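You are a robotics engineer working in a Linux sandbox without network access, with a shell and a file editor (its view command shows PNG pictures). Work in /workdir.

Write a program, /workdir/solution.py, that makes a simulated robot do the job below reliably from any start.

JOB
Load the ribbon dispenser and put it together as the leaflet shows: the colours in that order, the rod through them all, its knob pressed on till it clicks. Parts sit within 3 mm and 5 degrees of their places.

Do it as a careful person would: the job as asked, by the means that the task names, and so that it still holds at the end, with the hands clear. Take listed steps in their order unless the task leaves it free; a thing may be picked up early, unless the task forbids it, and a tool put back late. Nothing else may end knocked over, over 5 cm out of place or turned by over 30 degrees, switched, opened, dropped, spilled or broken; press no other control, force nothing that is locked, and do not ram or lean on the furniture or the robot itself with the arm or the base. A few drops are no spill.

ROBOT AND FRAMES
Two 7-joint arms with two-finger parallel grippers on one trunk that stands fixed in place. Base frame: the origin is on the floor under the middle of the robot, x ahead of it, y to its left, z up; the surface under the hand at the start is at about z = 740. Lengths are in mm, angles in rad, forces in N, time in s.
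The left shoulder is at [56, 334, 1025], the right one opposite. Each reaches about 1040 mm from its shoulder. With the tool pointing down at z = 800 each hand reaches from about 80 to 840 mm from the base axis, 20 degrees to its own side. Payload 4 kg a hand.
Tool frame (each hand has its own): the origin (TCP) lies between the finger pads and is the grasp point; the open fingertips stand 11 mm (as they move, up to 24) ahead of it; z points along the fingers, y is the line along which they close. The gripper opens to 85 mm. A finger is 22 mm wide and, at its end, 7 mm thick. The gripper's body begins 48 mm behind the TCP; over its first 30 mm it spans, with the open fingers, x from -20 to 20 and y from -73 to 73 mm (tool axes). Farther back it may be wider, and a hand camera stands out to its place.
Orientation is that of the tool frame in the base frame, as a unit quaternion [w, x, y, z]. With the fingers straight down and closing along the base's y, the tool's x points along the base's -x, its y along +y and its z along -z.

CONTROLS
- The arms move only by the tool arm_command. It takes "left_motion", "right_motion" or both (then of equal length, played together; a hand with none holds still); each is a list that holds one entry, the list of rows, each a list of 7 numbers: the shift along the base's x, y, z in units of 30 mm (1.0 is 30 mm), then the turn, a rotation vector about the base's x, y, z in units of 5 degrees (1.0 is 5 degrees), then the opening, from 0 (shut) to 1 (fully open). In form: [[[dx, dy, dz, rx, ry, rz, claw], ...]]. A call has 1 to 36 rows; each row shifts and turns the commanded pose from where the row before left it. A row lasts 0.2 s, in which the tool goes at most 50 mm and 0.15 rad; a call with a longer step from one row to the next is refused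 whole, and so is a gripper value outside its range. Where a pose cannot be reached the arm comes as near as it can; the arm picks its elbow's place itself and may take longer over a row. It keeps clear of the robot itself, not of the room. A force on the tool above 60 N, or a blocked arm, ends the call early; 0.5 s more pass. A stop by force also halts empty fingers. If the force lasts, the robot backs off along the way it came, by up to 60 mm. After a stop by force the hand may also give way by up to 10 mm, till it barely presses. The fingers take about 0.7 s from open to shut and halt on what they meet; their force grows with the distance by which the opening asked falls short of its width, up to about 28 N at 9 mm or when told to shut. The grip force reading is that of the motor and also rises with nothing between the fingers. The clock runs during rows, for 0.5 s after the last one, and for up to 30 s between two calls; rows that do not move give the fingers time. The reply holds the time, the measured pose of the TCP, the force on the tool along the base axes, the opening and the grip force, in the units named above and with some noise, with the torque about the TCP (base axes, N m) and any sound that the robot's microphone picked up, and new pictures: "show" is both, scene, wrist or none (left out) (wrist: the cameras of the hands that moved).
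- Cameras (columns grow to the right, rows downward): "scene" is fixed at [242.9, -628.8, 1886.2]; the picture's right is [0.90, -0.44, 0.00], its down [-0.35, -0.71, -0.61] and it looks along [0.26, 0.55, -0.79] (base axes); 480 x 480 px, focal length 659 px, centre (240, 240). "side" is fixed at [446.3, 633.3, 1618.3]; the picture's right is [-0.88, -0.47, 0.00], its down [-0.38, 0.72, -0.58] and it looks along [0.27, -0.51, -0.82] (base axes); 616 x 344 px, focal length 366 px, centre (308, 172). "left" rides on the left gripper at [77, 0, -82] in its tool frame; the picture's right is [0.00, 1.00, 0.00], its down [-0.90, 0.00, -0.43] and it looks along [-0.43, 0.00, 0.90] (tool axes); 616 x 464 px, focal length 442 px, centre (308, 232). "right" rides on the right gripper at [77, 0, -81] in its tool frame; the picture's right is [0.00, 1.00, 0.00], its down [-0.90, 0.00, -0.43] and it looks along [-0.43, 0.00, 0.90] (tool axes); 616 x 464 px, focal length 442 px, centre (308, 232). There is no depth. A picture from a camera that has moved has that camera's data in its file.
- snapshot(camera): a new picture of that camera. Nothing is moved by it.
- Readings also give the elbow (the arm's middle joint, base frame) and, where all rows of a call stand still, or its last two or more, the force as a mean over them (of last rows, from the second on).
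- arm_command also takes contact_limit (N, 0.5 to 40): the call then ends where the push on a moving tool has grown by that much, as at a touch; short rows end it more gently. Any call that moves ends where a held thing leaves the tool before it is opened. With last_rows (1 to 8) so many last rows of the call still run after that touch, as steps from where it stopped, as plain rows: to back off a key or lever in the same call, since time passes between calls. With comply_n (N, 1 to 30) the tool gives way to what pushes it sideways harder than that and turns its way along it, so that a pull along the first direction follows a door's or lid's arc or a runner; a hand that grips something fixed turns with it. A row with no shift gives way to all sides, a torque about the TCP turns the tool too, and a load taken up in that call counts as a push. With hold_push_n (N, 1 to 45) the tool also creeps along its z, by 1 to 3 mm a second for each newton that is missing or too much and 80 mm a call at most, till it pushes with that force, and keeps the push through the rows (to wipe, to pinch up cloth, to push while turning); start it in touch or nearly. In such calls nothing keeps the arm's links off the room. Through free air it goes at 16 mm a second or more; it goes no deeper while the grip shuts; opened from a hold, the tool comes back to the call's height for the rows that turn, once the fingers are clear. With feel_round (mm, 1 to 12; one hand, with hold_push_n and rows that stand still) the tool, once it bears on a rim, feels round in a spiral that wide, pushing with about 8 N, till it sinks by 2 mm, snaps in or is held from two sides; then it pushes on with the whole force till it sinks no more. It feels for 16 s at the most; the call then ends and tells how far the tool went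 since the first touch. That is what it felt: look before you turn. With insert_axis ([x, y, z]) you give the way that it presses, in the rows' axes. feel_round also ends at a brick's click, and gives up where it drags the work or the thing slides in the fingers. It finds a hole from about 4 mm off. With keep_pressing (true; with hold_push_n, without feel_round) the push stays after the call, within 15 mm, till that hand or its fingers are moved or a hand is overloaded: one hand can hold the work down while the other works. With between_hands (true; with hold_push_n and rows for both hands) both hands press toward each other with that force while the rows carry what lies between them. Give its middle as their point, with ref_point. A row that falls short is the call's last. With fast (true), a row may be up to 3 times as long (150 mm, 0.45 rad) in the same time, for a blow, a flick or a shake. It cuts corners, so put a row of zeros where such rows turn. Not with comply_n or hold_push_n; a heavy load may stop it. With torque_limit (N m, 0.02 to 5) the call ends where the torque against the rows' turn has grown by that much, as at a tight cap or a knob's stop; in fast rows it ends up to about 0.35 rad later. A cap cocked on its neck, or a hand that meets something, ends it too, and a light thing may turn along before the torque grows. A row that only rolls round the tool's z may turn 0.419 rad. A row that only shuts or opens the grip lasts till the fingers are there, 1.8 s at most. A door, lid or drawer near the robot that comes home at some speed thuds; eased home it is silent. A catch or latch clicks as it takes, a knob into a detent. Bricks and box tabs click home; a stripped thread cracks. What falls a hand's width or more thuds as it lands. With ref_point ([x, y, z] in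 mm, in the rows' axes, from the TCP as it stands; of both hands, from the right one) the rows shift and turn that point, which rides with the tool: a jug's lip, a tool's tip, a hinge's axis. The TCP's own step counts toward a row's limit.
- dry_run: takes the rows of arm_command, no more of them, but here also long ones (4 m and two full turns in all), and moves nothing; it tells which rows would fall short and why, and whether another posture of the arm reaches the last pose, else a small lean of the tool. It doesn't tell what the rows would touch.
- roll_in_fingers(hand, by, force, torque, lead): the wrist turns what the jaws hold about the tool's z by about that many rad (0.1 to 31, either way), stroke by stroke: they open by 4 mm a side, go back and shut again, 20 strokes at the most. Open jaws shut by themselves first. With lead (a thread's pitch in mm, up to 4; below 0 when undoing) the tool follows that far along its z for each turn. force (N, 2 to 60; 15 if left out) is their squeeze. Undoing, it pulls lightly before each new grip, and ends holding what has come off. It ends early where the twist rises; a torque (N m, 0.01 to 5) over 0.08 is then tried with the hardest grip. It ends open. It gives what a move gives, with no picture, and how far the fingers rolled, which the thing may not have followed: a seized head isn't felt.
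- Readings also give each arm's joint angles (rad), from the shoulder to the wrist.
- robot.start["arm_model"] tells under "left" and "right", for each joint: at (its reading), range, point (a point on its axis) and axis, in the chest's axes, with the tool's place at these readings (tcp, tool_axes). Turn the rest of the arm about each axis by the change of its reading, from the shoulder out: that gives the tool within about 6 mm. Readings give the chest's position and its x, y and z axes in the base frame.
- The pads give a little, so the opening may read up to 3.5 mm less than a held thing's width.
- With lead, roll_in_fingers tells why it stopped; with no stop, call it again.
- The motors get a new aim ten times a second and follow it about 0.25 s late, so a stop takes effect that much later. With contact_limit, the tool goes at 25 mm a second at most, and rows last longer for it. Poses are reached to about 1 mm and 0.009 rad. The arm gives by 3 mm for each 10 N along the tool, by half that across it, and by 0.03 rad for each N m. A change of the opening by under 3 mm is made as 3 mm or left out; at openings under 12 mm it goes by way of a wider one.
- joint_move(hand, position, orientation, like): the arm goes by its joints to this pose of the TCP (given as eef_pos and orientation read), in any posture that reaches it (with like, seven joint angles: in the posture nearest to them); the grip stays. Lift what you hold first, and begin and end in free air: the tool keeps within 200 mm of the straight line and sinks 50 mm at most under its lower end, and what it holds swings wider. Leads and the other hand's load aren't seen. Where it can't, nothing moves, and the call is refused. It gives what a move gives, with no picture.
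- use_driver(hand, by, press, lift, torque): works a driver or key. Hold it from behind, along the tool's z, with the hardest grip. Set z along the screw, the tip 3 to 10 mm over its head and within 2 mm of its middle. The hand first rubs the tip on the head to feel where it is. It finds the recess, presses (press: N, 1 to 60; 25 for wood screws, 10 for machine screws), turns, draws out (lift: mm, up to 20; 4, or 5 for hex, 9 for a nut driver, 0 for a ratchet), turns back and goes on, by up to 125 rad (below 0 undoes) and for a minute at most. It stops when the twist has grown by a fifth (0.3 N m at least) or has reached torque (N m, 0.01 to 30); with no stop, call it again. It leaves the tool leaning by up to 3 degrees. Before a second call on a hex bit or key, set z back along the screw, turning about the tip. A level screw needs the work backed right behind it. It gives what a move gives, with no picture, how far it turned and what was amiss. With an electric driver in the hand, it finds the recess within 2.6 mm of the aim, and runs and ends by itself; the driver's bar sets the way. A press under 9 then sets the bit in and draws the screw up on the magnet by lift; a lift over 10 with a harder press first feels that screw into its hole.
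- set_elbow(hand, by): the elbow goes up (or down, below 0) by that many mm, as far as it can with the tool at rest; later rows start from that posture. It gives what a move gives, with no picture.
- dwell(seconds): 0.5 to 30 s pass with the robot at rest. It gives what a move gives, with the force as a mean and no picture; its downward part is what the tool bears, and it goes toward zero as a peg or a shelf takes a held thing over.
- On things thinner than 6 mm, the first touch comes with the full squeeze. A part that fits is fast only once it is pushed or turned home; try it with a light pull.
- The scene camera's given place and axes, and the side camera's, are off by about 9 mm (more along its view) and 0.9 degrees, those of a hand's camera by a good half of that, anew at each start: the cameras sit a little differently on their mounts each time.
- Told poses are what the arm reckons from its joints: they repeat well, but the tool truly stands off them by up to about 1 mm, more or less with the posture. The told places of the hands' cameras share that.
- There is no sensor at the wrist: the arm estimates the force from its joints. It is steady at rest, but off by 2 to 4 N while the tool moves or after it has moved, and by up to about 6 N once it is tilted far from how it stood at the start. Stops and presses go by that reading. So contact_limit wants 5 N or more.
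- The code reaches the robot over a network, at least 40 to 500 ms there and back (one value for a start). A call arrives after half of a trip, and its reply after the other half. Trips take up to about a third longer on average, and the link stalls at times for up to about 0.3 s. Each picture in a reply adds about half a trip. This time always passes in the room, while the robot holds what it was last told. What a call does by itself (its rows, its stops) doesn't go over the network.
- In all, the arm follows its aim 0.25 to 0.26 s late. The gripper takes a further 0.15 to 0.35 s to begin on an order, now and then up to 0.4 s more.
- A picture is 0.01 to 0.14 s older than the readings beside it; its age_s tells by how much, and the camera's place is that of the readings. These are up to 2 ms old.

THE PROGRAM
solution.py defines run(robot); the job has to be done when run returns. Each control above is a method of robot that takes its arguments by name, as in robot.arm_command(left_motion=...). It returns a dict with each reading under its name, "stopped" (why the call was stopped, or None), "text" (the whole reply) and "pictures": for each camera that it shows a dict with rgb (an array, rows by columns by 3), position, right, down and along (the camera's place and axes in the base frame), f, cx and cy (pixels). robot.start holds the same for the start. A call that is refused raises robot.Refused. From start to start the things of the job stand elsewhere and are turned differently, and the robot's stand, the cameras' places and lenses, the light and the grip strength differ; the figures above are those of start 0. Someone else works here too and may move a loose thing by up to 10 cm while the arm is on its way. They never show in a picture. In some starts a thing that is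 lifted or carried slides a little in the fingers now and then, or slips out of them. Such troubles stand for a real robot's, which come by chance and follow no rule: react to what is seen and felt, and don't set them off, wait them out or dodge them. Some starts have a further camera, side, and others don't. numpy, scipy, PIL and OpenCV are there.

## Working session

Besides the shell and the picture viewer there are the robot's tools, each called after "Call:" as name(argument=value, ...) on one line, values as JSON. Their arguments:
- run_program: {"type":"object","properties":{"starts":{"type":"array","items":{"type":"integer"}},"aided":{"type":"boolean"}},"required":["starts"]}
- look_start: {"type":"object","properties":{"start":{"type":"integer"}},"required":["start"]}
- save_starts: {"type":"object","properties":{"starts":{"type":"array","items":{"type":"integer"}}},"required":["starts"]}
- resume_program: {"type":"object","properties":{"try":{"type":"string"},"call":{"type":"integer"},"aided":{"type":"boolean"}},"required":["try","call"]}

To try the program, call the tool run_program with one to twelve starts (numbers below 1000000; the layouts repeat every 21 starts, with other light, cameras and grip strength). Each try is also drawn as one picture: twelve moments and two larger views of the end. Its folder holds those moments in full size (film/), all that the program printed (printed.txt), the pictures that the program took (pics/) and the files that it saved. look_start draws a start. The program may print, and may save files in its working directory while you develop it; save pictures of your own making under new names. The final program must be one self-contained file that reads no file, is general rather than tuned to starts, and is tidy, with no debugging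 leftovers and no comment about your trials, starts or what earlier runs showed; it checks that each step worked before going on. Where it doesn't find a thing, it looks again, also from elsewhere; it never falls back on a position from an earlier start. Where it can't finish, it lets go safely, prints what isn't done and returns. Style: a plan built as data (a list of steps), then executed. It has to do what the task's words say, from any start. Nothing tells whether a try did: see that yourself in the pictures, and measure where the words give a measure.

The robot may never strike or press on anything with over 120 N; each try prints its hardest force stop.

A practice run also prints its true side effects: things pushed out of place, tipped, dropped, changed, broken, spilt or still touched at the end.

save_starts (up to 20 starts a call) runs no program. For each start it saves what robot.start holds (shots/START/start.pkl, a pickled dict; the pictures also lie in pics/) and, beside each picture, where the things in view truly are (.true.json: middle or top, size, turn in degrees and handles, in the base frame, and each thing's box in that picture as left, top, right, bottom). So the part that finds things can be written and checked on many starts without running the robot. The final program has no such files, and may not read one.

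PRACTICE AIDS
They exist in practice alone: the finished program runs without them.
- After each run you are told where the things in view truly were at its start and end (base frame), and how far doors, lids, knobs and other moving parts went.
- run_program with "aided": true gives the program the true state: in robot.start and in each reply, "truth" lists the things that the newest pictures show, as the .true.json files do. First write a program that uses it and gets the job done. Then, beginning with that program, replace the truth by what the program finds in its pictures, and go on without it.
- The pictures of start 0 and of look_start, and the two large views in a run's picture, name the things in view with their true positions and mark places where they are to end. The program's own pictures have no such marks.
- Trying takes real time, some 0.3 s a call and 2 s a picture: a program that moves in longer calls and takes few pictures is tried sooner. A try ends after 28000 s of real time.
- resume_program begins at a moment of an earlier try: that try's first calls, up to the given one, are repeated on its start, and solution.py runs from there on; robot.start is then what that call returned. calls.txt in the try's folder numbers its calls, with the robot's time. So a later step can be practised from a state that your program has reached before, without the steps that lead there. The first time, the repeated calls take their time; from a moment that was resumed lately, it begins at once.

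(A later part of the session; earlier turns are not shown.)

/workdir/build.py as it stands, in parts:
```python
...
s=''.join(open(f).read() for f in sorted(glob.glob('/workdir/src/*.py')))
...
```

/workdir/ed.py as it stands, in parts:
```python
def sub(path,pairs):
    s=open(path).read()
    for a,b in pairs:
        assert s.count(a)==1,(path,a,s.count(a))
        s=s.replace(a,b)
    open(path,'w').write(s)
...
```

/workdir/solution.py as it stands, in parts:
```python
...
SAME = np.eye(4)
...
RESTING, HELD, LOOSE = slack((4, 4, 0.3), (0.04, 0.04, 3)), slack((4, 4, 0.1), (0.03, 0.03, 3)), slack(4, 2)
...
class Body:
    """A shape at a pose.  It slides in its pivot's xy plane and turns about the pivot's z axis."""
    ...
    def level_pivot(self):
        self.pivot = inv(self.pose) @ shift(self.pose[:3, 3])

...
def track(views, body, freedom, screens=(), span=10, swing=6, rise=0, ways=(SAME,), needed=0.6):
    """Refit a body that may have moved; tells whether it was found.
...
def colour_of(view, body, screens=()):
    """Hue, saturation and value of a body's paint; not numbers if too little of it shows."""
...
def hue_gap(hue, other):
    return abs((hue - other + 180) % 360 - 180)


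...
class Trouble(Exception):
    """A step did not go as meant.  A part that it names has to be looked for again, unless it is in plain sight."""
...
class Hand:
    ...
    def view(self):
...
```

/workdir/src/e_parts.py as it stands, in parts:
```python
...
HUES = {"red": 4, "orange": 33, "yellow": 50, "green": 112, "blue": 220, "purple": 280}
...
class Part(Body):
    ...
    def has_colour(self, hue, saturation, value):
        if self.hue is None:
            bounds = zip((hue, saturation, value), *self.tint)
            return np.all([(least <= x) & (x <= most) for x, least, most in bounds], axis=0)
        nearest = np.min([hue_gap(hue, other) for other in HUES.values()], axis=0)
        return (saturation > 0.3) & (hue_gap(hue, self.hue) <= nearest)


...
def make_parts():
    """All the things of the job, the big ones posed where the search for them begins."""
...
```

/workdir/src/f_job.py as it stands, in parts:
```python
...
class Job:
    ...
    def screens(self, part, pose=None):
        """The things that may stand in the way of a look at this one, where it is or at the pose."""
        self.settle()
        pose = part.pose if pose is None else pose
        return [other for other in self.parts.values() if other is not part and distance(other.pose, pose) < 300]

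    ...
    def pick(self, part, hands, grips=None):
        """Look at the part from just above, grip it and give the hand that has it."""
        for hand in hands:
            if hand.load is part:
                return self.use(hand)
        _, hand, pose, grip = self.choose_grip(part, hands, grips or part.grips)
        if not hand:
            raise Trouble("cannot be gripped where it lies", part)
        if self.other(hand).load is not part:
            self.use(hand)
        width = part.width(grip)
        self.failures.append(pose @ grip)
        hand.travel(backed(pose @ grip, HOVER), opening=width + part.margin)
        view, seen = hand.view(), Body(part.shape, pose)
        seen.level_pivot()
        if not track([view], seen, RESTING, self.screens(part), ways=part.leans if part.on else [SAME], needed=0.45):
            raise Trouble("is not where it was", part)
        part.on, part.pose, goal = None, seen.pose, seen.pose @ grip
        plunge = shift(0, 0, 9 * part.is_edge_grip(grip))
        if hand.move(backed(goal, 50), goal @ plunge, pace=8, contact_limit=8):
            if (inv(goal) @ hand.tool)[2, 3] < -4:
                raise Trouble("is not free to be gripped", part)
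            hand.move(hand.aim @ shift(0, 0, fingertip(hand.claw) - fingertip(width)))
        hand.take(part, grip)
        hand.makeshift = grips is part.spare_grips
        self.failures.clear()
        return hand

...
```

```bash
cd /workdir && cat src/a_geom.py src/d_hand.py
```

```text
"""Load the ribbon dispenser and put it together as its leaflet shows.

Every part is found by fitting its edges to the hand cameras' pictures.  The job is a
list of steps (see make_plan); each one is done, checked by eye and, if need be, repeated.
Lengths are in mm, angles in degrees unless said otherwise, poses are 4 x 4 matrices.
"""
from contextlib import suppress
from dataclasses import dataclass, field
from functools import cache, cached_property, partial
from itertools import pairwise, permutations, product, starmap
from operator import itemgetter

import cv2
import numpy as np
from scipy.optimize import linear_sum_assignment
from scipy.spatial.transform import Rotation

# ---------------------------------------------------------------- poses

X, Y, Z = np.eye(3)
SAME = np.eye(4)
SIDES = (1, -1)
TABLE = 740.0


def shift(*offset):
    pose = np.eye(4)
    pose[:3, 3] = np.ravel(offset)
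    return pose


def nudge(six):
    """The pose of a shift (mm) and a rotation vector (rad)."""
    pose = shift(six[:3])
    pose[:3, :3] = Rotation.from_rotvec(six[3:]).as_matrix()
    return pose


def turn(axis, degrees):
    return nudge(np.r_[0, 0, 0, np.radians(degrees) * axis])


def flat(x, y, z, yaw=0):
    return shift(x, y, z) @ turn(Z, yaw)


def inv(pose):
    return np.linalg.inv(pose)


def about(pivot, motion):
    """A motion that is given in the pivot's axes."""
    return pivot @ motion @ inv(pivot)


def place(pose, points):
    return np.asarray(points, float) @ pose[:3, :3].T + pose[:3, 3]


def unit(vectors):
    return vectors / np.maximum(np.linalg.norm(vectors, axis=-1, keepdims=True), 1e-9)


def heading(pose):
    """How far the pose's y axis is turned about the vertical."""
    return np.degrees(np.arctan2(-pose[0, 1], pose[1, 1]))


def rotation(pose):
    return np.degrees(Rotation.from_matrix(pose[:3, :3]).as_rotvec())


def distance(pose, other):
    return np.linalg.norm(pose[:3, 3] - other[:3, 3])


def angle_between(pose, other):
    return np.linalg.norm(rotation(inv(pose) @ other))


def steps(half_range, step):
    return np.arange(-(half_range // step), half_range // step + 1) * step


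def grid(half_range, step, rise=0):
    return np.array(list(product(steps(half_range, step), steps(half_range, step), steps(rise, step))), float)


# ---------------------------------------------------------------- the hands

UPRIGHT = np.diag([1.0, -1, -1, 1])         # fingers straight down, camera on the far side
PADS = shift(0, 0, 12) @ turn(X, 90)        # what is held can slide and turn only in this plane
UPPER_ARM, FOREARM, WRIST, REACH = 420.8, 314.4, 310, 720
ACROSS = 200                                # a hand goes no farther than this over to the other one's side
CLEAR = TABLE + 130                         # an empty hand at this height passes over the work
HOVER = 70                                  # how far above a grip the hand stops to look


class Trouble(Exception):
    """A step did not go as meant.  A part that it names has to be looked for again, unless it is in plain sight."""

    def __init__(self, what, part=None, in_sight=False):
        super().__init__(f"the {part.name} {what}" if part else what)
        self.lost = None if in_sight else part


def aim(point, yaw=0, lean=0, depth=0, aside=0):
    """The tool's pose with the point at (aside, 0, depth) in its own axes; a lean raises the camera."""
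    return shift(point) @ turn(Z, yaw) @ turn(Y, -lean) @ UPRIGHT @ shift(-aside, 0, -depth)


def raised(pose, height):
    return shift(0, 0, max(0, height - pose[2, 3])) @ pose


def backed(pose, way):
    """The tool's pose, drawn upward by the way without leaving the plane between its pads."""
    return shift(way * unit(Z - pose[:3, 1] * pose[2, 1])) @ pose


class Hand:
    def __init__(self, robot, name):
        self.robot, self.name, self.reply = robot, name, robot.start
        self.side = 1 if name == "left" else -1
        self.shoulder = np.add(robot.start["chest position"], (60, 330 * self.side, 0))
        self.rest = aim((430, 350 * self.side, 1020))
        self.aim, self.claw = self.rest, 85     # the pose and the opening last asked for
        self.bias = np.zeros(3)                 # from the arm's own reading to the place told for its camera
        self.mount = MOUNT                      # the camera's pose in the tool's axes, as its pictures show it
        self.told_mount = None                  # and as the robot tells it
        self.whites = []                        # the lightest grey in each of its pictures
        self.load = self.hold = None            # the part in the fingers, and its pose in the tool's axes
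        self.width = 0                          # of that part between the pads
        self.makeshift = False                  # whether the grip is only good for laying it out

    def read(self, what):
        return np.asarray(self.reply[f"{self.name}_{what}"], float)

    def told_tool(self, reply):
        pose = shift(reply[f"{self.name}_eef_pos"])
        pose[:3, :3] = Rotation.from_quat(np.roll(reply[f"{self.name}_orientation"], -1)).as_matrix()
        return pose

    @property
    def tool(self):
        return shift(self.bias) @ self.told_tool(self.reply)

    def to_wrist(self, pose):
        return place(pose, -WRIST * Z) - self.shoulder

    def reaches(self, pose):
        wrist = self.to_wrist(pose)
        inward = -unit(wrist * [1, 1, 0]) @ pose[:3, 2]
        return (265 < np.linalg.norm(wrist) < REACH and abs(heading(pose @ UPRIGHT)) < 155 and inward < 0.6
                and self.side * pose[1, 3] > -ACROSS)

    def comes_down_to(self, pose):
        """Whether the hand can get to the pose from above, its camera well off the table."""
        return pose[2, 0] > -0.66 and pose[2, 2] < -0.5 and self.reaches(pose) and self.reaches(backed(pose, HOVER))

    def is_wound_up(self):
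        """Whether the arm has drifted into a posture that leaves its rolling joints little room."""
        return np.any(abs(self.read("joint angles")[::2]) > (1.7, 1.2, 2.2, 2.9))

    def unwind(self):
        """Go to the rest pose, elbow up and the wrist's roll in the middle of its range."""
        self.move(raised(self.aim, CLEAR + 100), pressing=True)
        x, y, z = wrist = self.to_wrist(self.rest)
        span, bearing = np.linalg.norm(wrist), np.arctan2(y, x)
        elbow = np.pi - np.arccos((UPPER_ARM ** 2 + FOREARM ** 2 - span ** 2) / (2 * UPPER_ARM * FOREARM))
        lift = np.arccos(z / span) - np.arccos((UPPER_ARM ** 2 + span ** 2 - FOREARM ** 2) / (2 * UPPER_ARM * span))
        like = np.array([-self.side * bearing, lift, 0, elbow, 0, np.pi - lift - elbow, self.side * bearing])
        quaternion = np.roll(Rotation.from_matrix(self.rest[:3, :3]).as_quat(), 1)
        self.reply = self.robot.joint_move(hand=self.name, position=self.rest[:3, 3].tolist(),
                                           orientation=quaternion.tolist(), like=like.tolist())
        self.aim = self.rest

    def path(self, start, goal, pace):
        """Poses on the straight way, which never rolls the wrist through its stop or leaves the arm's reach."""
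        first, last = (heading(pose @ UPRIGHT) for pose in (start, goal))
        upright = turn(Z, -first) @ shift(-start[:3, 3]) @ start
        tilt = rotation(turn(Z, -last) @ goal @ inv(upright))
        count = int(max(distance(start, goal) / pace, (np.linalg.norm(tilt) + abs(last - first)) / (pace / 6))) + 1
        reach = max(REACH + 10, *(np.linalg.norm(self.to_wrist(pose)) for pose in (start, goal)))
        for share in np.arange(1, count) / count:
            spot = (1 - share) * start[:3, 3] + share * goal[:3, 3]
            pose = flat(*spot, first + share * (last - first)) @ turn(tilt, share) @ upright
            wrist = self.to_wrist(pose)
            yield shift(unit(wrist * [1, 1, 0]) * min(0, reach - np.linalg.norm(wrist))) @ pose
        yield goal

    def move(self, *goals, opening=None, pace=42, pause=0, pressing=False, **options):
        """Go through the goals, the pace being mm a row.  Tells whether a touch ended the way early."""
        self.claw = self.claw if opening is None else opening
        poses = [self.aim]
        for goal in goals:
            poses += self.path(poses[-1], goal, pace)
        rows = [np.r_[(b - a)[:3, 3] / 30, rotation(b @ inv(a)) / 5, self.claw / 85].tolist()
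                for a, b in pairwise(poses + poses[-1:] * pause)]
        for first in range(0, len(rows), 36):
            motion = {f"{self.name}_motion": [rows[first:first + 36]]}
            self.reply = self.robot.arm_command(**motion, show="none", **options)
            if self.reply["stopped"]:
                break
        stopped = self.reply["stopped"]
        self.aim = self.tool if stopped else poses[-1] if pressing else self.within_play(poses[-1])
        if self.load:
            self.load.pose = self.tool @ self.hold
            if self.read("opening") < self.width - 3:
                raise Trouble("slipped out of the fingers", self.forget_load())
        if not (options or pressing) and distance(self.tool, poses[-1]) > 8:
            raise Trouble(f"the {self.name} arm was held up: {stopped or 'out of reach'}")
        return bool(stopped)

    def within_play(self, pose):
        """The pose, brought as near to the measured one as the arm follows its aim."""
        tool = self.tool
        return (shift(tool[:3, 3] + np.clip((pose - tool)[:3, 3], -0.8, 0.8))
                @ turn(np.clip(rotation(pose @ inv(tool)), -0.33, 0.33), 1) @ shift(-tool[:3, 3]) @ tool)

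    def travel(self, goal, **options):
        """Go up, across, and down to the goal."""
        if not self.load and self.is_wound_up():
            self.unwind()
        height = CLEAR + 60 * bool(self.load)
        self.move(raised(self.aim, height), raised(goal, height), goal, **options)

    def grip(self, opening):
        self.move(opening=opening, pause=1, pressing=True)

    def take(self, part, grip):
        """Shut the fingers on a part, which squares it between the pads, and make sure that they have it."""
        self.width = part.width(grip)
        self.grip(0)
        if abs(self.read("opening") - self.width) > 2.5:
            self.grip(self.width + part.margin)
            raise Trouble("is not between the fingers", part)
        off = inv(self.tool @ PADS) @ part.pose @ grip @ PADS
        part.pose = self.tool @ about(PADS, flat(*off[:2, 3], 0, heading(off))) @ inv(grip)
        self.load = part
        self.note_hold()

    def note_hold(self):
        self.hold = inv(self.tool) @ self.load.pose
        self.load.pivot = inv(self.hold) @ PADS

    def forget_load(self):
        part, self.load = self.load, None
        part.level_pivot()
        return part

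    def release(self):
        self.grip(self.width + self.forget_load().margin)

    def find_told_mount(self, picture):
        """The mean of the start's and this picture's: the hand has turned round, so the arm's own error drops out."""
        start = self.robot.start
        places = [place(inv(self.told_tool(reply)), shot["position"])
                  for reply, shot in ((start, start["pictures"][self.name]), (self.reply, picture))]
        return shift(np.mean(places, axis=0)) @ CAMERA_AXES

    def view(self):
        picture = self.robot.snapshot(camera=self.name)["pictures"][self.name]
        if self.told_mount is None:
            self.told_mount = self.find_told_mount(picture)
        view = View(picture, self.read("opening"), self.mount, self.told_mount)
        self.whites.append(view.white)
        view.white = np.median(self.whites, axis=0)
        change = (view.tool - self.tool)[:3, 3]
        self.bias, self.aim = self.bias + change, shift(change) @ self.aim
        return view

    def look_at(self, point, span, lean=25):
        """A view of the point from the span away, with the lean changed as far as the reach calls for."""
        aside, _, depth = place(MOUNT, (0, -0.08 * span, span))
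        poses = [raised(aim(point, 0, lean + more, depth, aside), CLEAR) for more in sorted(steps(44, 4), key=abs)]
        if not any(map(self.reaches, poses)):
            raise Trouble(f"the {self.name} camera cannot get there")
        self.travel(next(filter(self.reaches, poses)), opening=85)
        return self.view()

    def look_twice(self, point, leans=(44, -8), aside=0):
        return [self.look_at(point + side * aside * Y, 285, lean) for lean, side in zip(leans, SIDES)]
```

```bash
cd /workdir && cp -r src src_049 && python - <<'E'
from ed import sub
sub('src/e_parts.py',[('''        nearest = np.min([hue_gap(hue, other) for other in HUES.values()], axis=0)
        return (saturation > 0.3) & (hue_gap(hue, self.hue) <= nearest)
''','''        return (saturation > 0.3) & ~self.is_other_ribbon(hue)

    def is_other_ribbon(self, hue):
        return hue_gap(hue, self.hue) > np.min([hue_gap(hue, other) for other in HUES.values()], axis=0)
''')])
sub('src/f_job.py',[('''        view, seen = hand.view(), Body(part.shape, pose)
        seen.level_pivot()
        if not track([view], seen, RESTING, self.screens(part), ways=part.leans if part.on else [SAME], needed=0.45):
            raise Trouble("is not where it was", part)
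''','''        view, seen, screens = hand.view(), Body(part.shape, pose), self.screens(part)
        seen.level_pivot()
        found = track([view], seen, RESTING, screens, ways=part.leans if part.on else [SAME], needed=0.45)
        if not found or (part in self.reels and part.is_other_ribbon(colour_of(view, seen, screens)[0])):
            raise Trouble("is not where it was", part)
''')])
E
python build.py final && awk 'length>120' solution.py | wc -l && python -m pyflakes solution.py 2>&1 | head; python -c "
import solution as s, numpy as np
p=s.make_parts()
r=p['orange reel']
print(r.is_other_ribbon(np.nan), r.is_other_ribbon(np.float32(33)), r.is_other_ribbon(50), r.has_colour(np.nan,np.nan,np.nan), r.has_colour(33,0.5,1), r.has_colour(np.array([33,50.]),np.array([.5,.5]),np.array([1,1])))
"; cat src/b_shape.py
```

```text
1654 lines
0
python3.13: No module named pyflakes
False False True False True [ True False]
# ---------------------------------------------------------------- shapes
# A part's x points to the dispenser's back, its y to the left, its z up.

class Shape:
    """The edges that a camera sees of a thing, and the convex solids that hide what is behind."""

    def __init__(self, spacing=2.5):
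        self.spacing = spacing
        self.edges = []     # points, their directions, their lighter sides (zero if not known)
        self.tubes = []     # points on the axis, the axis, the radii there, the taper
        self.solids = []    # outward normals and their distances
        self.corners = []   # of the solids that are blocks
        self.paint = []     # points that show its colour

    def shares(self, length):
        count = max(2, round(length / self.spacing))
        return (np.arange(count)[:, None] + 0.5) / count

    @staticmethod
    def spokes(axis, count):
        angles = (np.arange(count)[:, None] + 0.5) * 2 * np.pi / count
        return np.cos(angles) * X + np.sin(angles) * np.cross(axis, X)

    def line(self, *corners, lighter=0):
        for a, b in pairwise(np.array(corners, float)):
            points = a + self.shares(np.linalg.norm(b - a)) * (b - a)
            self.edges.append((points, 0 * points + unit(b - a), 0 * points + lighter))

    def rectangle(self, centre, half_x, half_y, inward=0):
        for side, (across, along) in product(SIDES, permutations((half_x * X, half_y * Y))):
            middle = centre + side * across
            self.line(middle - along, middle + along, lighter=-inward * side * unit(across))

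    def ring(self, centre, axis, radius, outward=0, lighter=0):
        spokes = self.spokes(axis, max(12, round(2 * np.pi * radius / self.spacing)))
        self.edges.append((centre + radius * spokes, np.cross(axis, spokes), outward * spokes + lighter))

    def block(self, a, b):
        self.solids.append((np.vstack([np.eye(3), -np.eye(3)]), np.r_[np.maximum(a, b), -np.minimum(a, b)]))
        self.corners += product(*zip(a, b))

    def drum(self, a, b, radius):
        axis = unit(np.subtract(b, a))
        spokes = self.spokes(axis, 24)
        self.solids.append((np.vstack([spokes, axis, -axis]), np.r_[spokes @ a + 0.99 * radius, axis @ b, -axis @ a]))

    def lathe(self, axis, profile, origin=(0, 0, 0), rims=True):
        """A turned solid, given by pairs of a distance along the axis and a radius."""
        for (a, from_radius), (b, to_radius) in pairwise(profile):
            if b > a:
                self.drum(origin + a * axis, origin + b * axis, min(from_radius, to_radius))
            if b > a + 3:
                shares, growth = self.shares(b - a), to_radius - from_radius
                centres = origin + (a + shares * (b - a)) * axis
                self.tubes.append((centres, axis, from_radius + shares * growth, growth / (b - a)))
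        for at, radius in profile * rims:
            self.ring(origin + at * axis, axis, radius)

    def include(self, other, at):
        self.edges += [(points + at, *rest) for points, *rest in other.edges]
        self.tubes += [(centres + at, *rest) for centres, *rest in other.tubes]
        self.solids += [(normals, limits + normals @ at) for normals, limits in other.solids]

    @cached_property
    def points(self):
        return self.outline(1000 * unit(X + Z))[0]

    @cached_property
    def middle(self):
        return self.points.mean(0)

    @cached_property
    def ends(self):
        return np.outer([self.points[:, 1].min(), self.points[:, 1].max()], Y)

    def outline(self, eye):
        """Edge points, their directions and their lighter sides, as seen from the eye."""
        pieces = list(self.edges)
        for centres, axis, radii, taper in self.tubes:
            to_eye = eye - centres[0]
            along = to_eye @ axis
            to_eye -= along * axis
            sine = (radii[0, 0] + taper * along) / np.linalg.norm(to_eye)
            for side in SIDES * int(abs(sine) < 1):
                spoke = sine * unit(to_eye) + side * np.sqrt(1 - sine ** 2) * np.cross(axis, unit(to_eye))
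                pieces.append((centres + radii * spoke, 0 * centres + axis + taper * spoke, 0 * centres))
        return [np.vstack(column) for column in zip(*pieces)]

    def cover(self, points, eye):
        """The share of the way from each point to the eye at which it leaves the solids; zero if it meets none."""
        shares = np.zeros(len(points))
        for normals, limits in self.solids:
            rate = (eye - points) @ normals.T + 1e-9
            crossing = (limits - 0.2 - points @ normals.T) / rate
            enters = np.where(rate < 0, crossing, 0).max(1, initial=0)
            leaves = np.where(rate > 0, crossing, 1).min(1, initial=1)
            shares = np.maximum(shares, leaves * (enters < leaves))
        return shares


def fingertip(opening):
    """How far the fingertips stand ahead of the TCP."""
    return np.interp(opening, [0, 9, 25, 38, 51, 68, 85], [25, 24.7, 23.5, 22, 19.9, 16.3, 11.7])


@cache
def finger_solids(opening):
    shape, inner, tip = Shape(), opening / 2, fingertip(opening)
    for side in SIDES:
        for width, near, far, short in ((11.5, -0.5, 7, 1), (13.5, 6, 14.5, 9), (19.5, 6, 46, 32)):
            shape.block((-width, side * (inner + near), -60), (width, side * (inner + far), tip - short))
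    return shape


@cache
def hand_points(opening):
    """Points all over the underside of the fingers, the gripper's body and its camera."""
    inner, tip = opening / 2, fingertip(opening)
    finger = ((0, 0, 12), (8, 0, 12), (16, 9, 14), (22, 36, 15), (32, 45, 20))
    points = [(share * width, side * (inner + out), tip - back)
              for (out, back, width), side, share in product(finger, SIDES, steps(1, 0.5))]
    slabs = (((20, 73), 0, -54), ((20, 73), 0, -66), ((42, 42), 0, -76), ((24, 24), 77, -66))
    wrist = [45 * Shape.spokes(Z, 28) - back * Z for back in range(84, 150, 8)]
    return np.vstack([points, *wrist, *[grid(1, 0.25) * (*size, 0) + (x, 0, z) for size, x, z in slabs]])


@cache
def open_finger_edges():
    shape = Shape(1.2)
    for side in SIDES:
        pad, seam, back = side * 42.45, side * 43.8, side * 48.9
        shape.line((11.8, seam, 7), (11.8, seam, -23), lighter=side * Y)
        shape.line((11.8, back, -3), (11.8, back, -23), lighter=-side * Y)
        for z in (8, -25.6):
            shape.line((11.8, seam, z), (11.8, back, z), lighter=Z)
        shape.line((6, pad, 11.7), (-6, pad, 11.7), lighter=Z)
        shape.line((-10.2, pad, 6), (-10.2, pad, -14), lighter=-X)
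    return shape


HALF_DEPTH, HALF_LENGTH, INSIDE = 46, 114, 102      # the frame's outer sizes and its walls' inner faces
FLOOR, AXLE, WALL_TOP, PEG_TOP = 11, 40, 77, 84     # heights in the frame
GROOVE, PEG, PITCH = 37, 108, 34                    # middles of the grooves and the pegs; from pocket to pocket
PLATE_END, GUIDE_HEIGHT, PANEL_HEIGHT = 106.5, 35.7, 65.3
REEL_RADIUS, ROD_LENGTH = 28.7, 241
STANDS = [shift(x, y, 37.3) for x in (-75.3, 17) for y in (-65, 0, 65)]     # the reels' places on their rack


def frame_shape():
    shape, near, far = Shape(), GROOVE - 2.5, GROOVE + 2.5
    shape.block((-HALF_DEPTH, -HALF_LENGTH, 0), (HALF_DEPTH, HALF_LENGTH, FLOOR))
    for end in SIDES:
        inner, peg, outer, face = end * INSIDE, end * PEG, end * HALF_LENGTH, end * HALF_DEPTH
        shape.line((face, -INSIDE, FLOOR), (face, INSIDE, FLOOR))
        shape.line((face, -HALF_LENGTH, 0), (face, HALF_LENGTH, 0))
        shape.block((-near, inner, 0), (near, outer, WALL_TOP))
        shape.block((-HALF_DEPTH, peg, 0), (HALF_DEPTH, outer, WALL_TOP))
        shape.line((-near, inner, WALL_TOP), (near, inner, WALL_TOP))
        shape.lathe(Z, [(WALL_TOP, 2.9), (PEG_TOP - 2, 2.9)], (0, peg, 0), rims=False)
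        shape.ring((0, peg, WALL_TOP), Z, 2.9, outward=1)
        for z in (0, WALL_TOP):
            shape.line((-HALF_DEPTH, outer, z), (HALF_DEPTH, outer, z))
        for y in (inner, outer):
            shape.ring((0, y, AXLE), Y, 5.15, outward=1)
        for side in SIDES:
            x, a, b = side * HALF_DEPTH, side * near, side * far
            shape.block((b, inner, 0), (x, outer, WALL_TOP))
            shape.line((x, outer, 0), (x, outer, WALL_TOP), (x, inner, WALL_TOP), (x, inner, FLOOR))
            shape.line((x, inner, WALL_TOP), (b, inner, WALL_TOP))
            shape.line((a, peg, WALL_TOP), (a, inner, WALL_TOP), (a, inner, FLOOR), lighter=-side * X)
            shape.line((b, peg, WALL_TOP), (b, inner, WALL_TOP), (b, inner, FLOOR), lighter=side * X)
            shape.line((a, peg, WALL_TOP), (b, peg, WALL_TOP), lighter=end * Y)
    for y in steps(INSIDE, PITCH):
        shape.block((-26.7, max(y - 7, -INSIDE), 0), (26.7, min(y + 7, INSIDE), 28.5))
        for side in SIDES:
            if abs(y + 7 * side) < INSIDE:
                shape.line((-25, y + 7 * side, 28.5), (25, y + 7 * side, 28.5), lighter=-side * Y)
            if abs(y) < INSIDE:
                shape.line((26.7 * side, y - 5, 28.5), (26.7 * side, y + 5, 28.5))
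    return shape


def reel_shape():
    shape = Shape()
    shape.lathe(Y, [(-7.5, 27.5), (7.5, 27.5)], rims=False)
    for side in SIDES:
        inner, outer = 7.5 * side * Y, 9.15 * side * Y
        shape.drum(inner, outer, REEL_RADIUS)
        shape.ring(outer, Y, REEL_RADIUS)
        for radius in (27.5, REEL_RADIUS):
            shape.ring(inner, Y, radius, lighter=side * Y)
        for radius, outward in ((23.7, 1), (12.8, -1), (7.5, 1)):
            shape.ring(outer, Y, radius, outward)
    for radius, y in ((18, -9.3), (27.6, -4), (27.6, 0), (27.6, 4), (18, 9.3)):
        shape.paint += list(radius * shape.spokes(Y, 40) + y * Y)
    return shape


def rod_shape():
    """Its origin is the shoulder of the head."""
    shape = Shape(2)
    shape.lathe(Y, [(-20, 9), (-18, 11), (-2, 11)])
    shape.lathe(Y, [(-2, 11), (0, 9), (0, 4.6), (ROD_LENGTH - 6, 4.6), (ROD_LENGTH, 1.4)], rims=False)
    shape.ring(ROD_LENGTH * Y, Y, 1.4)
    for radius, y in ((11.1, -10), (4.7, 40), (4.7, 90), (4.7, 140), (4.7, 190)):
        shape.paint += list(radius * shape.spokes(Y, 16) + y * Y)
    return shape


def knob_shape():
    """Its origin is the mouth of the hole."""
    shape = Shape(1.5)
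    shape.lathe(Y, [(0, 10.6), (18, 10.6), (20, 8.8)])
    shape.ring(0 * Y, Y, 4.6, outward=1)
    for radius, y in ((6, -0.1), (10.7, 6), (10.7, 13), (5, 20.1)):
        shape.paint += list(radius * shape.spokes(Y, 24) + y * Y)
    return shape


def plate_shape(height, notch=0):
    shape, low = Shape(), height - notch
    shape.block((-2, -PLATE_END, 0), (2, PLATE_END, low))
    cuts = [PITCH * (k - 2.5) + side * 9 for k in range(6 if notch else 0) for side in (-1, 1)]
    corners = []
    for a, b in np.reshape([-PLATE_END, *cuts, PLATE_END], (-1, 2)):
        shape.block((-2, a, 0), (2, b, height))
        corners += [(a, low), (a, height), (b, height), (b, low)]
        for y in (a, b):
            shape.line((-2, y, height), (2, y, height))
    corners = [(-PLATE_END, 0), *corners[1:-1], (PLATE_END, 0), (-PLATE_END, 0)]
    for side in SIDES:
        shape.line(*[(2 * side, y, z) for y, z in corners])
        shape.line((-2, side * PLATE_END, 0), (2, side * PLATE_END, 0))
        shape.paint += [(2.1 * side, y, z) for y, z in product(steps(100, 10), (0.3 * low, 0.7 * low))]
    return shape


def lid_shape():
    """The sheet is clear and its rim looks like the frame's, so the handle gets the most points."""
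    shape = Shape(3)
    shape.rectangle((0, 0, 2.8), HALF_DEPTH, 114.4, inward=1)
    for end in SIDES:
        shape.ring((0, end * PEG, 2.8), Z, 3.4, outward=1)
    shape.spacing = 1
    shape.lathe(Z, [(3, 7.8), (19, 7.8)])
    shape.lathe(Z, [(19, 11), (25.5, 11)])
    shape.paint += list(6 * shape.spokes(Z, 24) + 25.6 * Z)
    return shape


def slab_shape(half_depth, half_length):
    shape = Shape(4)
    shape.block((-half_depth, -half_length, 0), (half_depth, half_length, 7.3))
    for z in (0, 7.3):
        shape.rectangle((0, 0, z), half_depth, half_length)
    return shape


def board_shape():
    """With the holders of the rod and the guide, and the room under the lid."""
    shape = slab_shape(130, 140)
    shape.block((33, -113, 0), (122, 113, 19.5))
    for side in SIDES:
        shape.block((-66, 62 * side, 0), (-43, 74 * side, 24))
        shape.block((-13, 45 * side, 0), (3, 59 * side, 17))
    return shape


def rack_shape():
    """With the stands of the reels and the clips of the panel."""
    shape = slab_shape(125, 109.6)
    for side in SIDES:
        shape.block((91, 62 * side, 0), (107, 78 * side, 22))
        for x, y, _ in np.array(STANDS)[:, :3, 3]:
            shape.rectangle((x + 21.1 * side, y, 13), 2.75, 12)
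            shape.block((x - 13, y + 10.5 * side, 0), (x + 13, y + 13.5 * side, 17))
    return shape
```

Call:
run_program(starts=[36,37,38,39,40,41])

```text
start 36: the program ran to its end; ended at 603 s after 273 calls; force stops 0; side effects: none; picture: runs/050_start36/film.png
truly, at the start (base frame, mm): dispenser frame middle [656.0, 69.0, 782.0], turned -93.0 degrees; ribbon reel middle [693.0, 347.0, 777.0], turned -174.0 degrees; ribbon reel middle [608.0, 272.0, 777.0], turned -174.0 degrees; ribbon reel middle [700.0, 282.0, 777.0], turned -174.0 degrees; ribbon reel middle [594.0, 401.0, 777.0], turned -174.0 degrees; ribbon reel middle [685.0, 411.0, 777.0], turned -174.0 degrees; ribbon reel middle [601.0, 336.0, 777.0], turned -174.0 degrees; back panel middle [775.0, 356.0, 781.0], turned -84.0 degrees; notched guide middle [707.0, -261.0, 766.0], turned -92.0 degrees; reel rod middle [658.0, -260.0, 764.0], turned -2.0 degrees; dispenser lid middle [790.0, -263.0, 773.0], turned -92.0 degrees; end knob middle [607.0, -258.0, 759.0], turned 178.0 degrees; reel rack middle [676.0, 345.0, 752.0], turned -84.0 degrees; rod board middle [712.0, -261.0, 752.0], turned -92.0 degrees
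truly, at the end (base frame, mm): dispenser frame middle [502.0, -6.0, 782.0], turned -89.0 degrees; ribbon reel middle [502.0, 78.0, 781.0], turned -179.0 degrees; ribbon reel middle [503.0, 44.0, 781.0], turned 1.0 degrees; ribbon reel middle [503.0, 11.0, 781.0], turned 1.0 degrees; ribbon reel middle [503.0, -24.0, 781.0], turned 1.0 degrees; ribbon reel middle [503.0, -57.0, 781.0], turned 1.0 degrees; ribbon reel middle [503.0, -92.0, 781.0], turned 1.0 degrees; back panel middle [539.0, -5.0, 785.0], turned -89.0 degrees; notched guide middle [465.0, -7.0, 770.0], turned -89.0 degrees; reel rod middle [502.0, -10.0, 780.0], turned 1.0 degrees; dispenser lid middle [502.0, -7.0, 831.0], turned -89.0 degrees; end knob middle [500.0, 119.0, 780.0], turned -179.0 degrees; reel rack middle [675.0, 344.0, 752.0], turned -83.0 degrees; rod board middle [712.0, -261.0, 752.0], turned -92.0 degrees
lay the knob on the mat: the knob is not between the fingers
The dispenser is loaded and put together.

start 37: the program ran to its end; ended at 630 s after 282 calls; force stops 0; side effects: none; picture: runs/050_start37/film.png
truly, at the start (base frame, mm): dispenser frame middle [643.0, -6.0, 782.0], turned -79.0 degrees; ribbon reel middle [693.0, 326.0, 777.0], turned -178.0 degrees; ribbon reel middle [603.0, 259.0, 777.0], turned -178.0 degrees; ribbon reel middle [695.0, 261.0, 777.0], turned -178.0 degrees; ribbon reel middle [599.0, 389.0, 777.0], turned -178.0 degrees; ribbon reel middle [691.0, 391.0, 777.0], turned -178.0 degrees; ribbon reel middle [601.0, 324.0, 777.0], turned -178.0 degrees; back panel middle [776.0, 328.0, 781.0], turned -88.0 degrees; notched guide middle [657.0, -349.0, 766.0], turned -92.0 degrees; reel rod middle [607.0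, -348.0, 764.0], turned -2.0 degrees; dispenser lid middle [740.0, -352.0, 773.0], turned -92.0 degrees; end knob middle [556.0, -346.0, 759.0], turned 178.0 degrees; reel rack middle [676.0, 326.0, 752.0], turned -88.0 degrees; rod board middle [662.0, -350.0, 752.0], turned -92.0 degrees
truly, at the end (base frame, mm): dispenser frame middle [453.0, -8.0, 782.0], turned -91.0 degrees; ribbon reel middle [454.0, 78.0, 781.0], turned 180.0 degrees; ribbon reel middle [454.0, 44.0, 781.0], turned 180.0 degrees; ribbon reel middle [453.0, 10.0, 781.0], turned 180.0 degrees; ribbon reel middle [453.0, -25.0, 781.0], turned 180.0 degrees; ribbon reel middle [453.0, -59.0, 781.0], turned 180.0 degrees; ribbon reel middle [453.0, -93.0, 781.0], turned 0.0 degrees; back panel middle [490.0, -8.0, 785.0], turned -91.0 degrees; notched guide middle [417.0, -8.0, 770.0], turned -91.0 degrees; reel rod middle [453.0, -11.0, 780.0], turned 0.0 degrees; dispenser lid middle [454.0, -7.0, 831.0], turned -90.0 degrees; end knob middle [454.0, 117.0, 780.0], turned 0.0 degrees; rod board middle [662.0, -350.0, 752.0], turned -92.0 degrees; reel rack middle [677.0, 327.0, 752.0], turned -88.0 degrees
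press the knob on: the knob is not between the fingers
The dispenser is loaded and put together.

start 38: the program ran to its end; ended at 582 s after 272 calls; force stops 0; side effects: none; picture: runs/050_start38/film.png
truly, at the start (base frame, mm): dispenser frame middle [713.0, 91.0, 782.0], turned -99.0 degrees; ribbon reel middle [745.0, 405.0, 777.0], turned -173.0 degrees; ribbon reel middle [662.0, 329.0, 777.0], turned -173.0 degrees; ribbon reel middle [753.0, 341.0, 777.0], turned -173.0 degrees; ribbon reel middle [645.0, 458.0, 777.0], turned -173.0 degrees; ribbon reel middle [736.0, 469.0, 777.0], turned -173.0 degrees; ribbon reel middle [654.0, 393.0, 777.0], turned -173.0 degrees; back panel middle [827.0, 416.0, 781.0], turned -83.0 degrees; notched guide middle [755.0, -225.0, 766.0], turned -90.0 degrees; reel rod middle [706.0, -225.0, 764.0], turned 0.0 degrees; dispenser lid middle [838.0, -225.0, 773.0], turned -90.0 degrees; end knob middle [655.0, -225.0, 759.0], turned 180.0 degrees; reel rack middle [728.0, 403.0, 752.0], turned -83.0 degrees
truly, at the end (base frame, mm): dispenser frame middle [503.0, -3.0, 782.0], turned -89.0 degrees; ribbon reel middle [502.0, 82.0, 781.0], turned 1.0 degrees; ribbon reel middle [503.0, 48.0, 781.0], turned 1.0 degrees; ribbon reel middle [503.0, 15.0, 781.0], turned 1.0 degrees; ribbon reel middle [504.0, -19.0, 781.0], turned 0.0 degrees; ribbon reel middle [503.0, -53.0, 781.0], turned 1.0 degrees; ribbon reel middle [503.0, -88.0, 781.0], turned 1.0 degrees; back panel middle [540.0, -3.0, 785.0], turned -89.0 degrees; notched guide middle [466.0, -3.0, 770.0], turned -89.0 degrees; reel rod middle [502.0, -6.0, 780.0], turned 1.0 degrees; dispenser lid middle [504.0, -3.0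, 831.0], turned -89.0 degrees; end knob middle [501.0, 122.0, 780.0], turned 1.0 degrees; reel rack middle [726.0, 404.0, 752.0], turned -82.0 degrees; rod board middle [760.0, -225.0, 752.0], turned -90.0 degrees
The dispenser is loaded and put together.

start 39: the program ran to its end; ended at 615 s after 282 calls; force stops 0; side effects: none; picture: runs/050_start39/film.png
truly, at the start (base frame, mm): dispenser frame middle [690.0, 35.0, 782.0], turned -112.0 degrees; ribbon reel middle [761.0, 387.0, 777.0], turned -162.0 degrees; ribbon reel middle [693.0, 297.0, 777.0], turned -162.0 degrees; ribbon reel middle [780.0, 325.0, 777.0], turned -162.0 degrees; ribbon reel middle [653.0, 421.0, 777.0], turned -162.0 degrees; ribbon reel middle [741.0, 449.0, 777.0], turned -162.0 degrees; ribbon reel middle [673.0, 359.0, 777.0], turned -162.0 degrees; back panel middle [840.0, 412.0, 781.0], turned -72.0 degrees; notched guide middle [755.0, -275.0, 766.0], turned -90.0 degrees; reel rod middle [706.0, -275.0, 764.0], turned 0.0 degrees; dispenser lid middle [838.0, -275.0, 773.0], turned -90.0 degrees; end knob middle [655.0, -275.0, 759.0], turned 180.0 degrees; rod board middle [760.0, -275.0, 752.0], turned -90.0 degrees
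truly, at the end (base frame, mm): dispenser frame middle [501.0, -1.0, 782.0], turned -91.0 degrees; ribbon reel middle [502.0, 84.0, 781.0], turned -1.0 degrees; ribbon reel middle [501.0, 50.0, 781.0], turned -1.0 degrees; ribbon reel middle [501.0, 16.0, 781.0], turned -1.0 degrees; ribbon reel middle [500.0, -17.0, 781.0], turned -1.0 degrees; ribbon reel middle [500.0, -52.0, 781.0], turned 179.0 degrees; ribbon reel middle [500.0, -85.0, 781.0], turned 179.0 degrees; back panel middle [537.0, 0.0, 785.0], turned -91.0 degrees; notched guide middle [464.0, -1.0, 770.0], turned -91.0 degrees; reel rod middle [500.0, -4.0, 780.0], turned -1.0 degrees; dispenser lid middle [500.0, 0.0, 831.0], turned -91.0 degrees; end knob middle [501.0, 125.0, 780.0], turned -1.0 degrees; reel rack middle [744.0, 381.0, 752.0], turned -72.0 degrees; rod board middle [759.0, -275.0, 752.0], turned -90.0 degrees
The dispenser is loaded and put together.

start 40: the program ran to its end; ended at 667 s after 298 calls; force stops 0; side effects: none; picture: runs/050_start40/film.png
truly, at the start (base frame, mm): dispenser frame middle [640.0, 75.0, 782.0], turned -91.0 degrees; ribbon reel middle [694.0, 415.0, 777.0], turned 175.0 degrees; ribbon reel middle [596.0, 359.0, 777.0], turned 175.0 degrees; ribbon reel middle [688.0, 350.0, 777.0], turned 175.0 degrees; ribbon reel middle [609.0, 488.0, 777.0], turned 175.0 degrees; ribbon reel middle [700.0, 480.0, 777.0], turned 175.0 degrees; ribbon reel middle [602.0, 424.0, 777.0], turned 175.0 degrees; back panel middle [776.0, 407.0, 781.0], turned -95.0 degrees; notched guide middle [711.0, -235.0, 766.0], turned -90.0 degrees; reel rod middle [662.0, -236.0, 764.0], turned 0.0 degrees; dispenser lid middle [794.0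, -235.0, 773.0], turned -90.0 degrees; end knob middle [611.0, -236.0, 759.0], turned -180.0 degrees; reel rack middle [677.0, 417.0, 752.0], turned -95.0 degrees; rod board middle [716.0, -235.0, 752.0], turned -90.0 degrees
truly, at the end (base frame, mm): dispenser frame middle [500.0, -4.0, 782.0], turned -90.0 degrees; ribbon reel middle [500.0, 80.0, 781.0], turned -180.0 degrees; ribbon reel middle [501.0, 46.0, 781.0], turned -180.0 degrees; ribbon reel middle [501.0, 12.0, 781.0], turned 0.0 degrees; ribbon reel middle [501.0, -22.0, 781.0], turned 0.0 degrees; ribbon reel middle [500.0, -55.0, 781.0], turned -180.0 degrees; ribbon reel middle [500.0, -89.0, 781.0], turned -180.0 degrees; back panel middle [537.0, -4.0, 785.0], turned 90.0 degrees; notched guide middle [464.0, -5.0, 770.0], turned -90.0 degrees; reel rod middle [499.0, -8.0, 780.0], turned 0.0 degrees; dispenser lid middle [501.0, -3.0, 831.0], turned -90.0 degrees; end knob middle [499.0, 121.0, 780.0], turned -180.0 degrees; reel rack middle [677.0, 415.0, 752.0], turned -96.0 degrees; rod board middle [716.0, -235.0, 752.0], turned -90.0 degrees
slot in the back panel: the panel slipped out of the fingers
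The dispenser is loaded and put together.

start 41: the program ran to its end; ended at 692 s after 312 calls; force stops 0; side effects: none; picture: runs/050_start41/film.png
truly, at the start (base frame, mm): dispenser frame middle [657.0, 69.0, 782.0], turned -72.0 degrees; ribbon reel middle [704.0, 383.0, 777.0], turned 170.0 degrees; ribbon reel middle [602.0, 335.0, 777.0], turned 170.0 degrees; ribbon reel middle [693.0, 319.0, 777.0], turned 170.0 degrees; ribbon reel middle [625.0, 463.0, 777.0], turned 170.0 degrees; ribbon reel middle [715.0, 447.0, 777.0], turned 170.0 degrees; ribbon reel middle [613.0, 399.0, 777.0], turned 170.0 degrees; back panel middle [786.0, 369.0, 781.0], turned -100.0 degrees; notched guide middle [705.0, -225.0, 766.0], turned -90.0 degrees; reel rod middle [656.0, -225.0, 764.0], turned 0.0 degrees; dispenser lid middle [788.0, -225.0, 773.0], turned -90.0 degrees; end knob middle [605.0, -225.0, 759.0], turned 180.0 degrees; rod board middle [710.0, -225.0, 752.0], turned -90.0 degrees; reel rack middle [687.0, 386.0, 752.0], turned -100.0 degrees
truly, at the end (base frame, mm): dispenser frame middle [487.0, -1.0, 782.0], turned -95.0 degrees; ribbon reel middle [495.0, 85.0, 781.0], turned 175.0 degrees; ribbon reel middle [491.0, 51.0, 781.0], turned -5.0 degrees; ribbon reel middle [489.0, 16.0, 781.0], turned 175.0 degrees; ribbon reel middle [485.0, -18.0, 781.0], turned -5.0 degrees; ribbon reel middle [483.0, -52.0, 781.0], turned 175.0 degrees; ribbon reel middle [481.0, -86.0, 781.0], turned 175.0 degrees; back panel middle [524.0, -4.0, 785.0], turned 85.0 degrees; notched guide middle [451.0, 2.0, 770.0], turned -95.0 degrees; reel rod middle [487.0, -4.0, 780.0], turned -4.0 degrees; dispenser lid middle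 [487.0, 0.0, 831.0], turned -95.0 degrees; end knob middle [497.0, 124.0, 780.0], turned 176.0 degrees; reel rack middle [686.0, 386.0, 752.0], turned -100.0 degrees; rod board middle [710.0, -225.0, 752.0], turned -90.0 degrees
slot in the back panel: the panel slipped out of the fingers
slot in the back panel: the panel is not between the fingers
The dispenser is loaded and put together.
```

```bash
cd /workdir && for s in 36 37 40 41; do echo == $s; ls runs/050_start$s | tr '\n' ' '; echo; cat runs/050_start$s/printed.txt; done; sed -n 1,5p runs/050_start36/calls.txt; cat rp.py; ls runs/050_start36/pics | wc -l
```

```text
== 36
calls.txt film film.png pics printed.txt solution.py 
lay the knob on the mat: the knob is not between the fingers
The dispenser is loaded and put together.
== 37
calls.txt film film.png pics printed.txt solution.py 
press the knob on: the knob is not between the fingers
The dispenser is loaded and put together.
== 40
calls.txt film film.png pics printed.txt solution.py 
slot in the back panel: the panel slipped out of the fingers
The dispenser is loaded and put together.
== 41
calls.txt film film.png pics printed.txt solution.py 
slot in the back panel: the panel slipped out of the fingers
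slot in the back panel: the panel is not between the fingers
The dispenser is loaded and put together.
1 1.4 s arm_command
2 9.1 s joint_move
3 11.3 s arm_command
4 11.5 s snapshot
5 13.4 s arm_command
from dev import *
def pic(run,name):
    d='/workdir/runs/%s/pics/'%run; rec=json.load(open(d+name+'.json')); rec['rgb']=cv2.imread(d+name+'.png')[...,::-1]; return rec
def mount_of(run,a,b): return find_mount([View(pic(run,n),85,MOUNT) for n in (a,b)])
126
```

View /workdir/runs/050_start41/film.png

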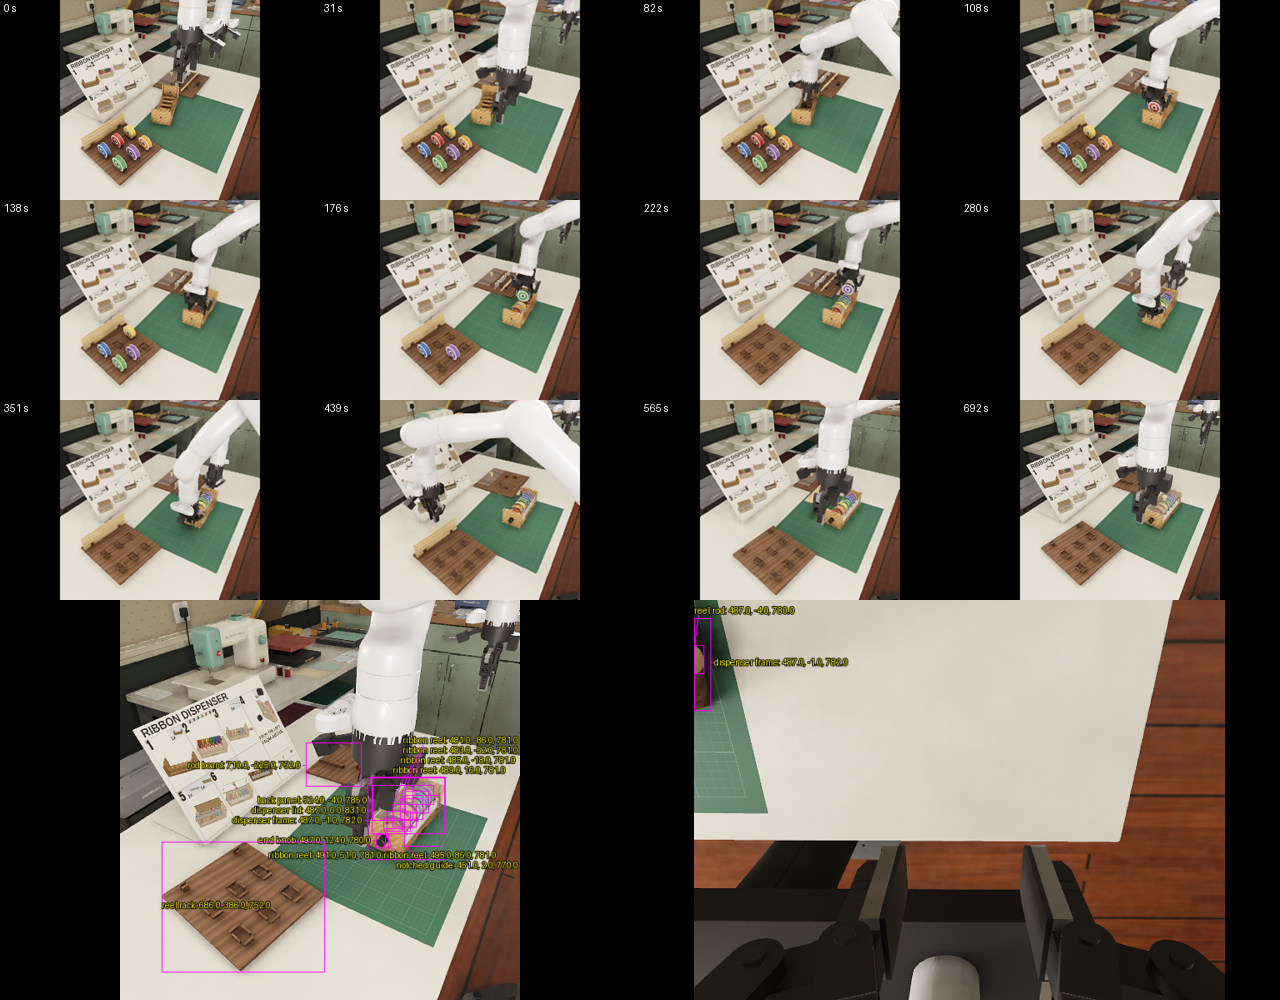

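```bash
cd /workdir && ls runs/050_start36/pics/*.png | xargs -n1 basename | tr '\n' ' '; echo; ls runs/050_start37/pics/*.png | xargs -n1 basename | tr '\n' ' '; echo; cat montage.py; sed -n 140,200p runs/050_start36/calls.txt | tr '\n' ';'
```

```text
000_left.png 000_right.png 000_scene.png 000_side.png 005_right.png 007_right.png 014_left.png 016_left.png 020_right.png 024_left.png 027_left.png 030_left.png 041_left.png 044_left.png 050_left.png 056_left.png 059_left.png 065_left.png 071_left.png 073_left.png 079_left.png 089_left.png 091_left.png 097_left.png 103_left.png 105_left.png 111_left.png 120_left.png 123_left.png 128_left.png 134_left.png 138_right.png 147_left.png 149_left.png 166_right.png 170_right.png 177_right.png 180_right.png 182_right.png 184_right.png 194_right.png 197_left.png 203_left.png 225_left.png 228_right.png 234_left.png 237_left.png 240_left.png 244_left.png 247_left.png 255_left.png 257_left.png 264_right.png 266_right.png 269_right.png 273_right.png 276_left.png 284_left.png 287_right.png 296_left.png 298_left.png 306_left.png 308_left.png 
000_left.png 000_right.png 000_scene.png 000_side.png 005_right.png 008_right.png 014_left.png 016_left.png 020_right.png 024_left.png 027_left.png 030_left.png 041_left.png 044_left.png 050_left.png 060_left.png 063_left.png 069_left.png 078_left.png 081_left.png 087_left.png 096_left.png 098_left.png 104_left.png 110_left.png 112_left.png 118_left.png 127_left.png 130_left.png 135_left.png 141_left.png 145_right.png 154_left.png 156_left.png 173_right.png 177_right.png 187_right.png 190_left.png 199_right.png 202_left.png 207_left.png 209_left.png 215_left.png 235_left.png 238_right.png 245_left.png 249_left.png 252_left.png 257_left.png 260_left.png 267_left.png 270_left.png 276_right.png 278_right.png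 281_right.png 286_right.png 289_left.png 296_left.png 299_right.png 306_left.png 308_left.png 316_left.png 318_left.png 
import sys,cv2,numpy as np
def montage(ims,cols,scale=1):
    h=max(i.shape[0] for i in ims); w=max(i.shape[1] for i in ims)
    rows=(len(ims)+cols-1)//cols
    M=np.zeros((rows*h,cols*w,3),np.uint8)
    for k,i in enumerate(ims):
        M[k//cols*h:k//cols*h+i.shape[0],k%cols*w:k%cols*w+i.shape[1]]=i
    if scale!=1: M=cv2.resize(M,None,fx=scale,fy=scale,interpolation=cv2.INTER_AREA if scale<1 else cv2.INTER_CUBIC)
    return M
if __name__=='__main__':
    out=sys.argv[1]; cols=int(sys.argv[2]); sc=float(sys.argv[3])
    cv2.imwrite(out,montage([cv2.imread(f) for f in sys.argv[4:]],cols,sc))
140 324.5 s arm_command;141 324.7 s snapshot;142 328.5 s arm_command;143 330.0 s arm_command;144 331.4 s arm_command;145 332.3 s arm_command;146 333.6 s arm_command;147 338.7 s arm_command;148 338.9 s snapshot;149 345.8 s arm_command;150 346.0 s snapshot;151 350.3 s arm_command;152 350.4 s snapshot;153 358.0 s arm_command;154 358.2 s snapshot;155 362.0 s arm_command;156 363.3 s arm_command;157 366.0 s arm_command;158 369.9 s arm_command;159 371.3 s arm_command;160 373.4 s arm_command;161 374.7 s arm_command;162 375.8 s arm_command;163 375.9 s snapshot;164 380.2 s arm_command;165 385.2 s arm_command;166 385.4 s snapshot;167 389.3 s arm_command;168 390.5 s arm_command;169 393.0 s arm_command;170 395.1 s arm_command;171 395.3 s snapshot;172 398.4 s arm_command;173 403.2 s arm_command;174 404.9 s arm_command;175 405.8 s arm_command;176 407.6 s arm_command;177 409.1 s arm_command;178 410.6 s arm_command;179 412.1 s arm_command;180 413.5 s arm_command;181 415.0 s arm_command;182 416.5 s arm_command;183 418.0 s arm_command;184 420.4 s arm_command;185 421.7 s arm_command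;186 423.0 s arm_command;187 424.1 s arm_command;188 425.3 s arm_command;189 426.6 s arm_command;190 431.4 s arm_command;191 431.6 s snapshot;192 435.1 s arm_command;193 437.4 s arm_command;194 437.6 s snapshot;195 442.1 s arm_command;196 443.6 s arm_command;197 445.4 s arm_command;198 448.7 s arm_command;199 452.2 s arm_command;200 452.4 s snapshot;
```

```bash
cd /workdir && a=runs/050_start36/pics; b=runs/050_start37/pics; python montage.py v/k.png 4 0.55 $a/170_right.png $a/177_right.png $a/180_right.png $a/184_right.png $b/187_right.png $b/190_left.png $b/199_right.png $b/209_left.png
```

```text
(no output)
```

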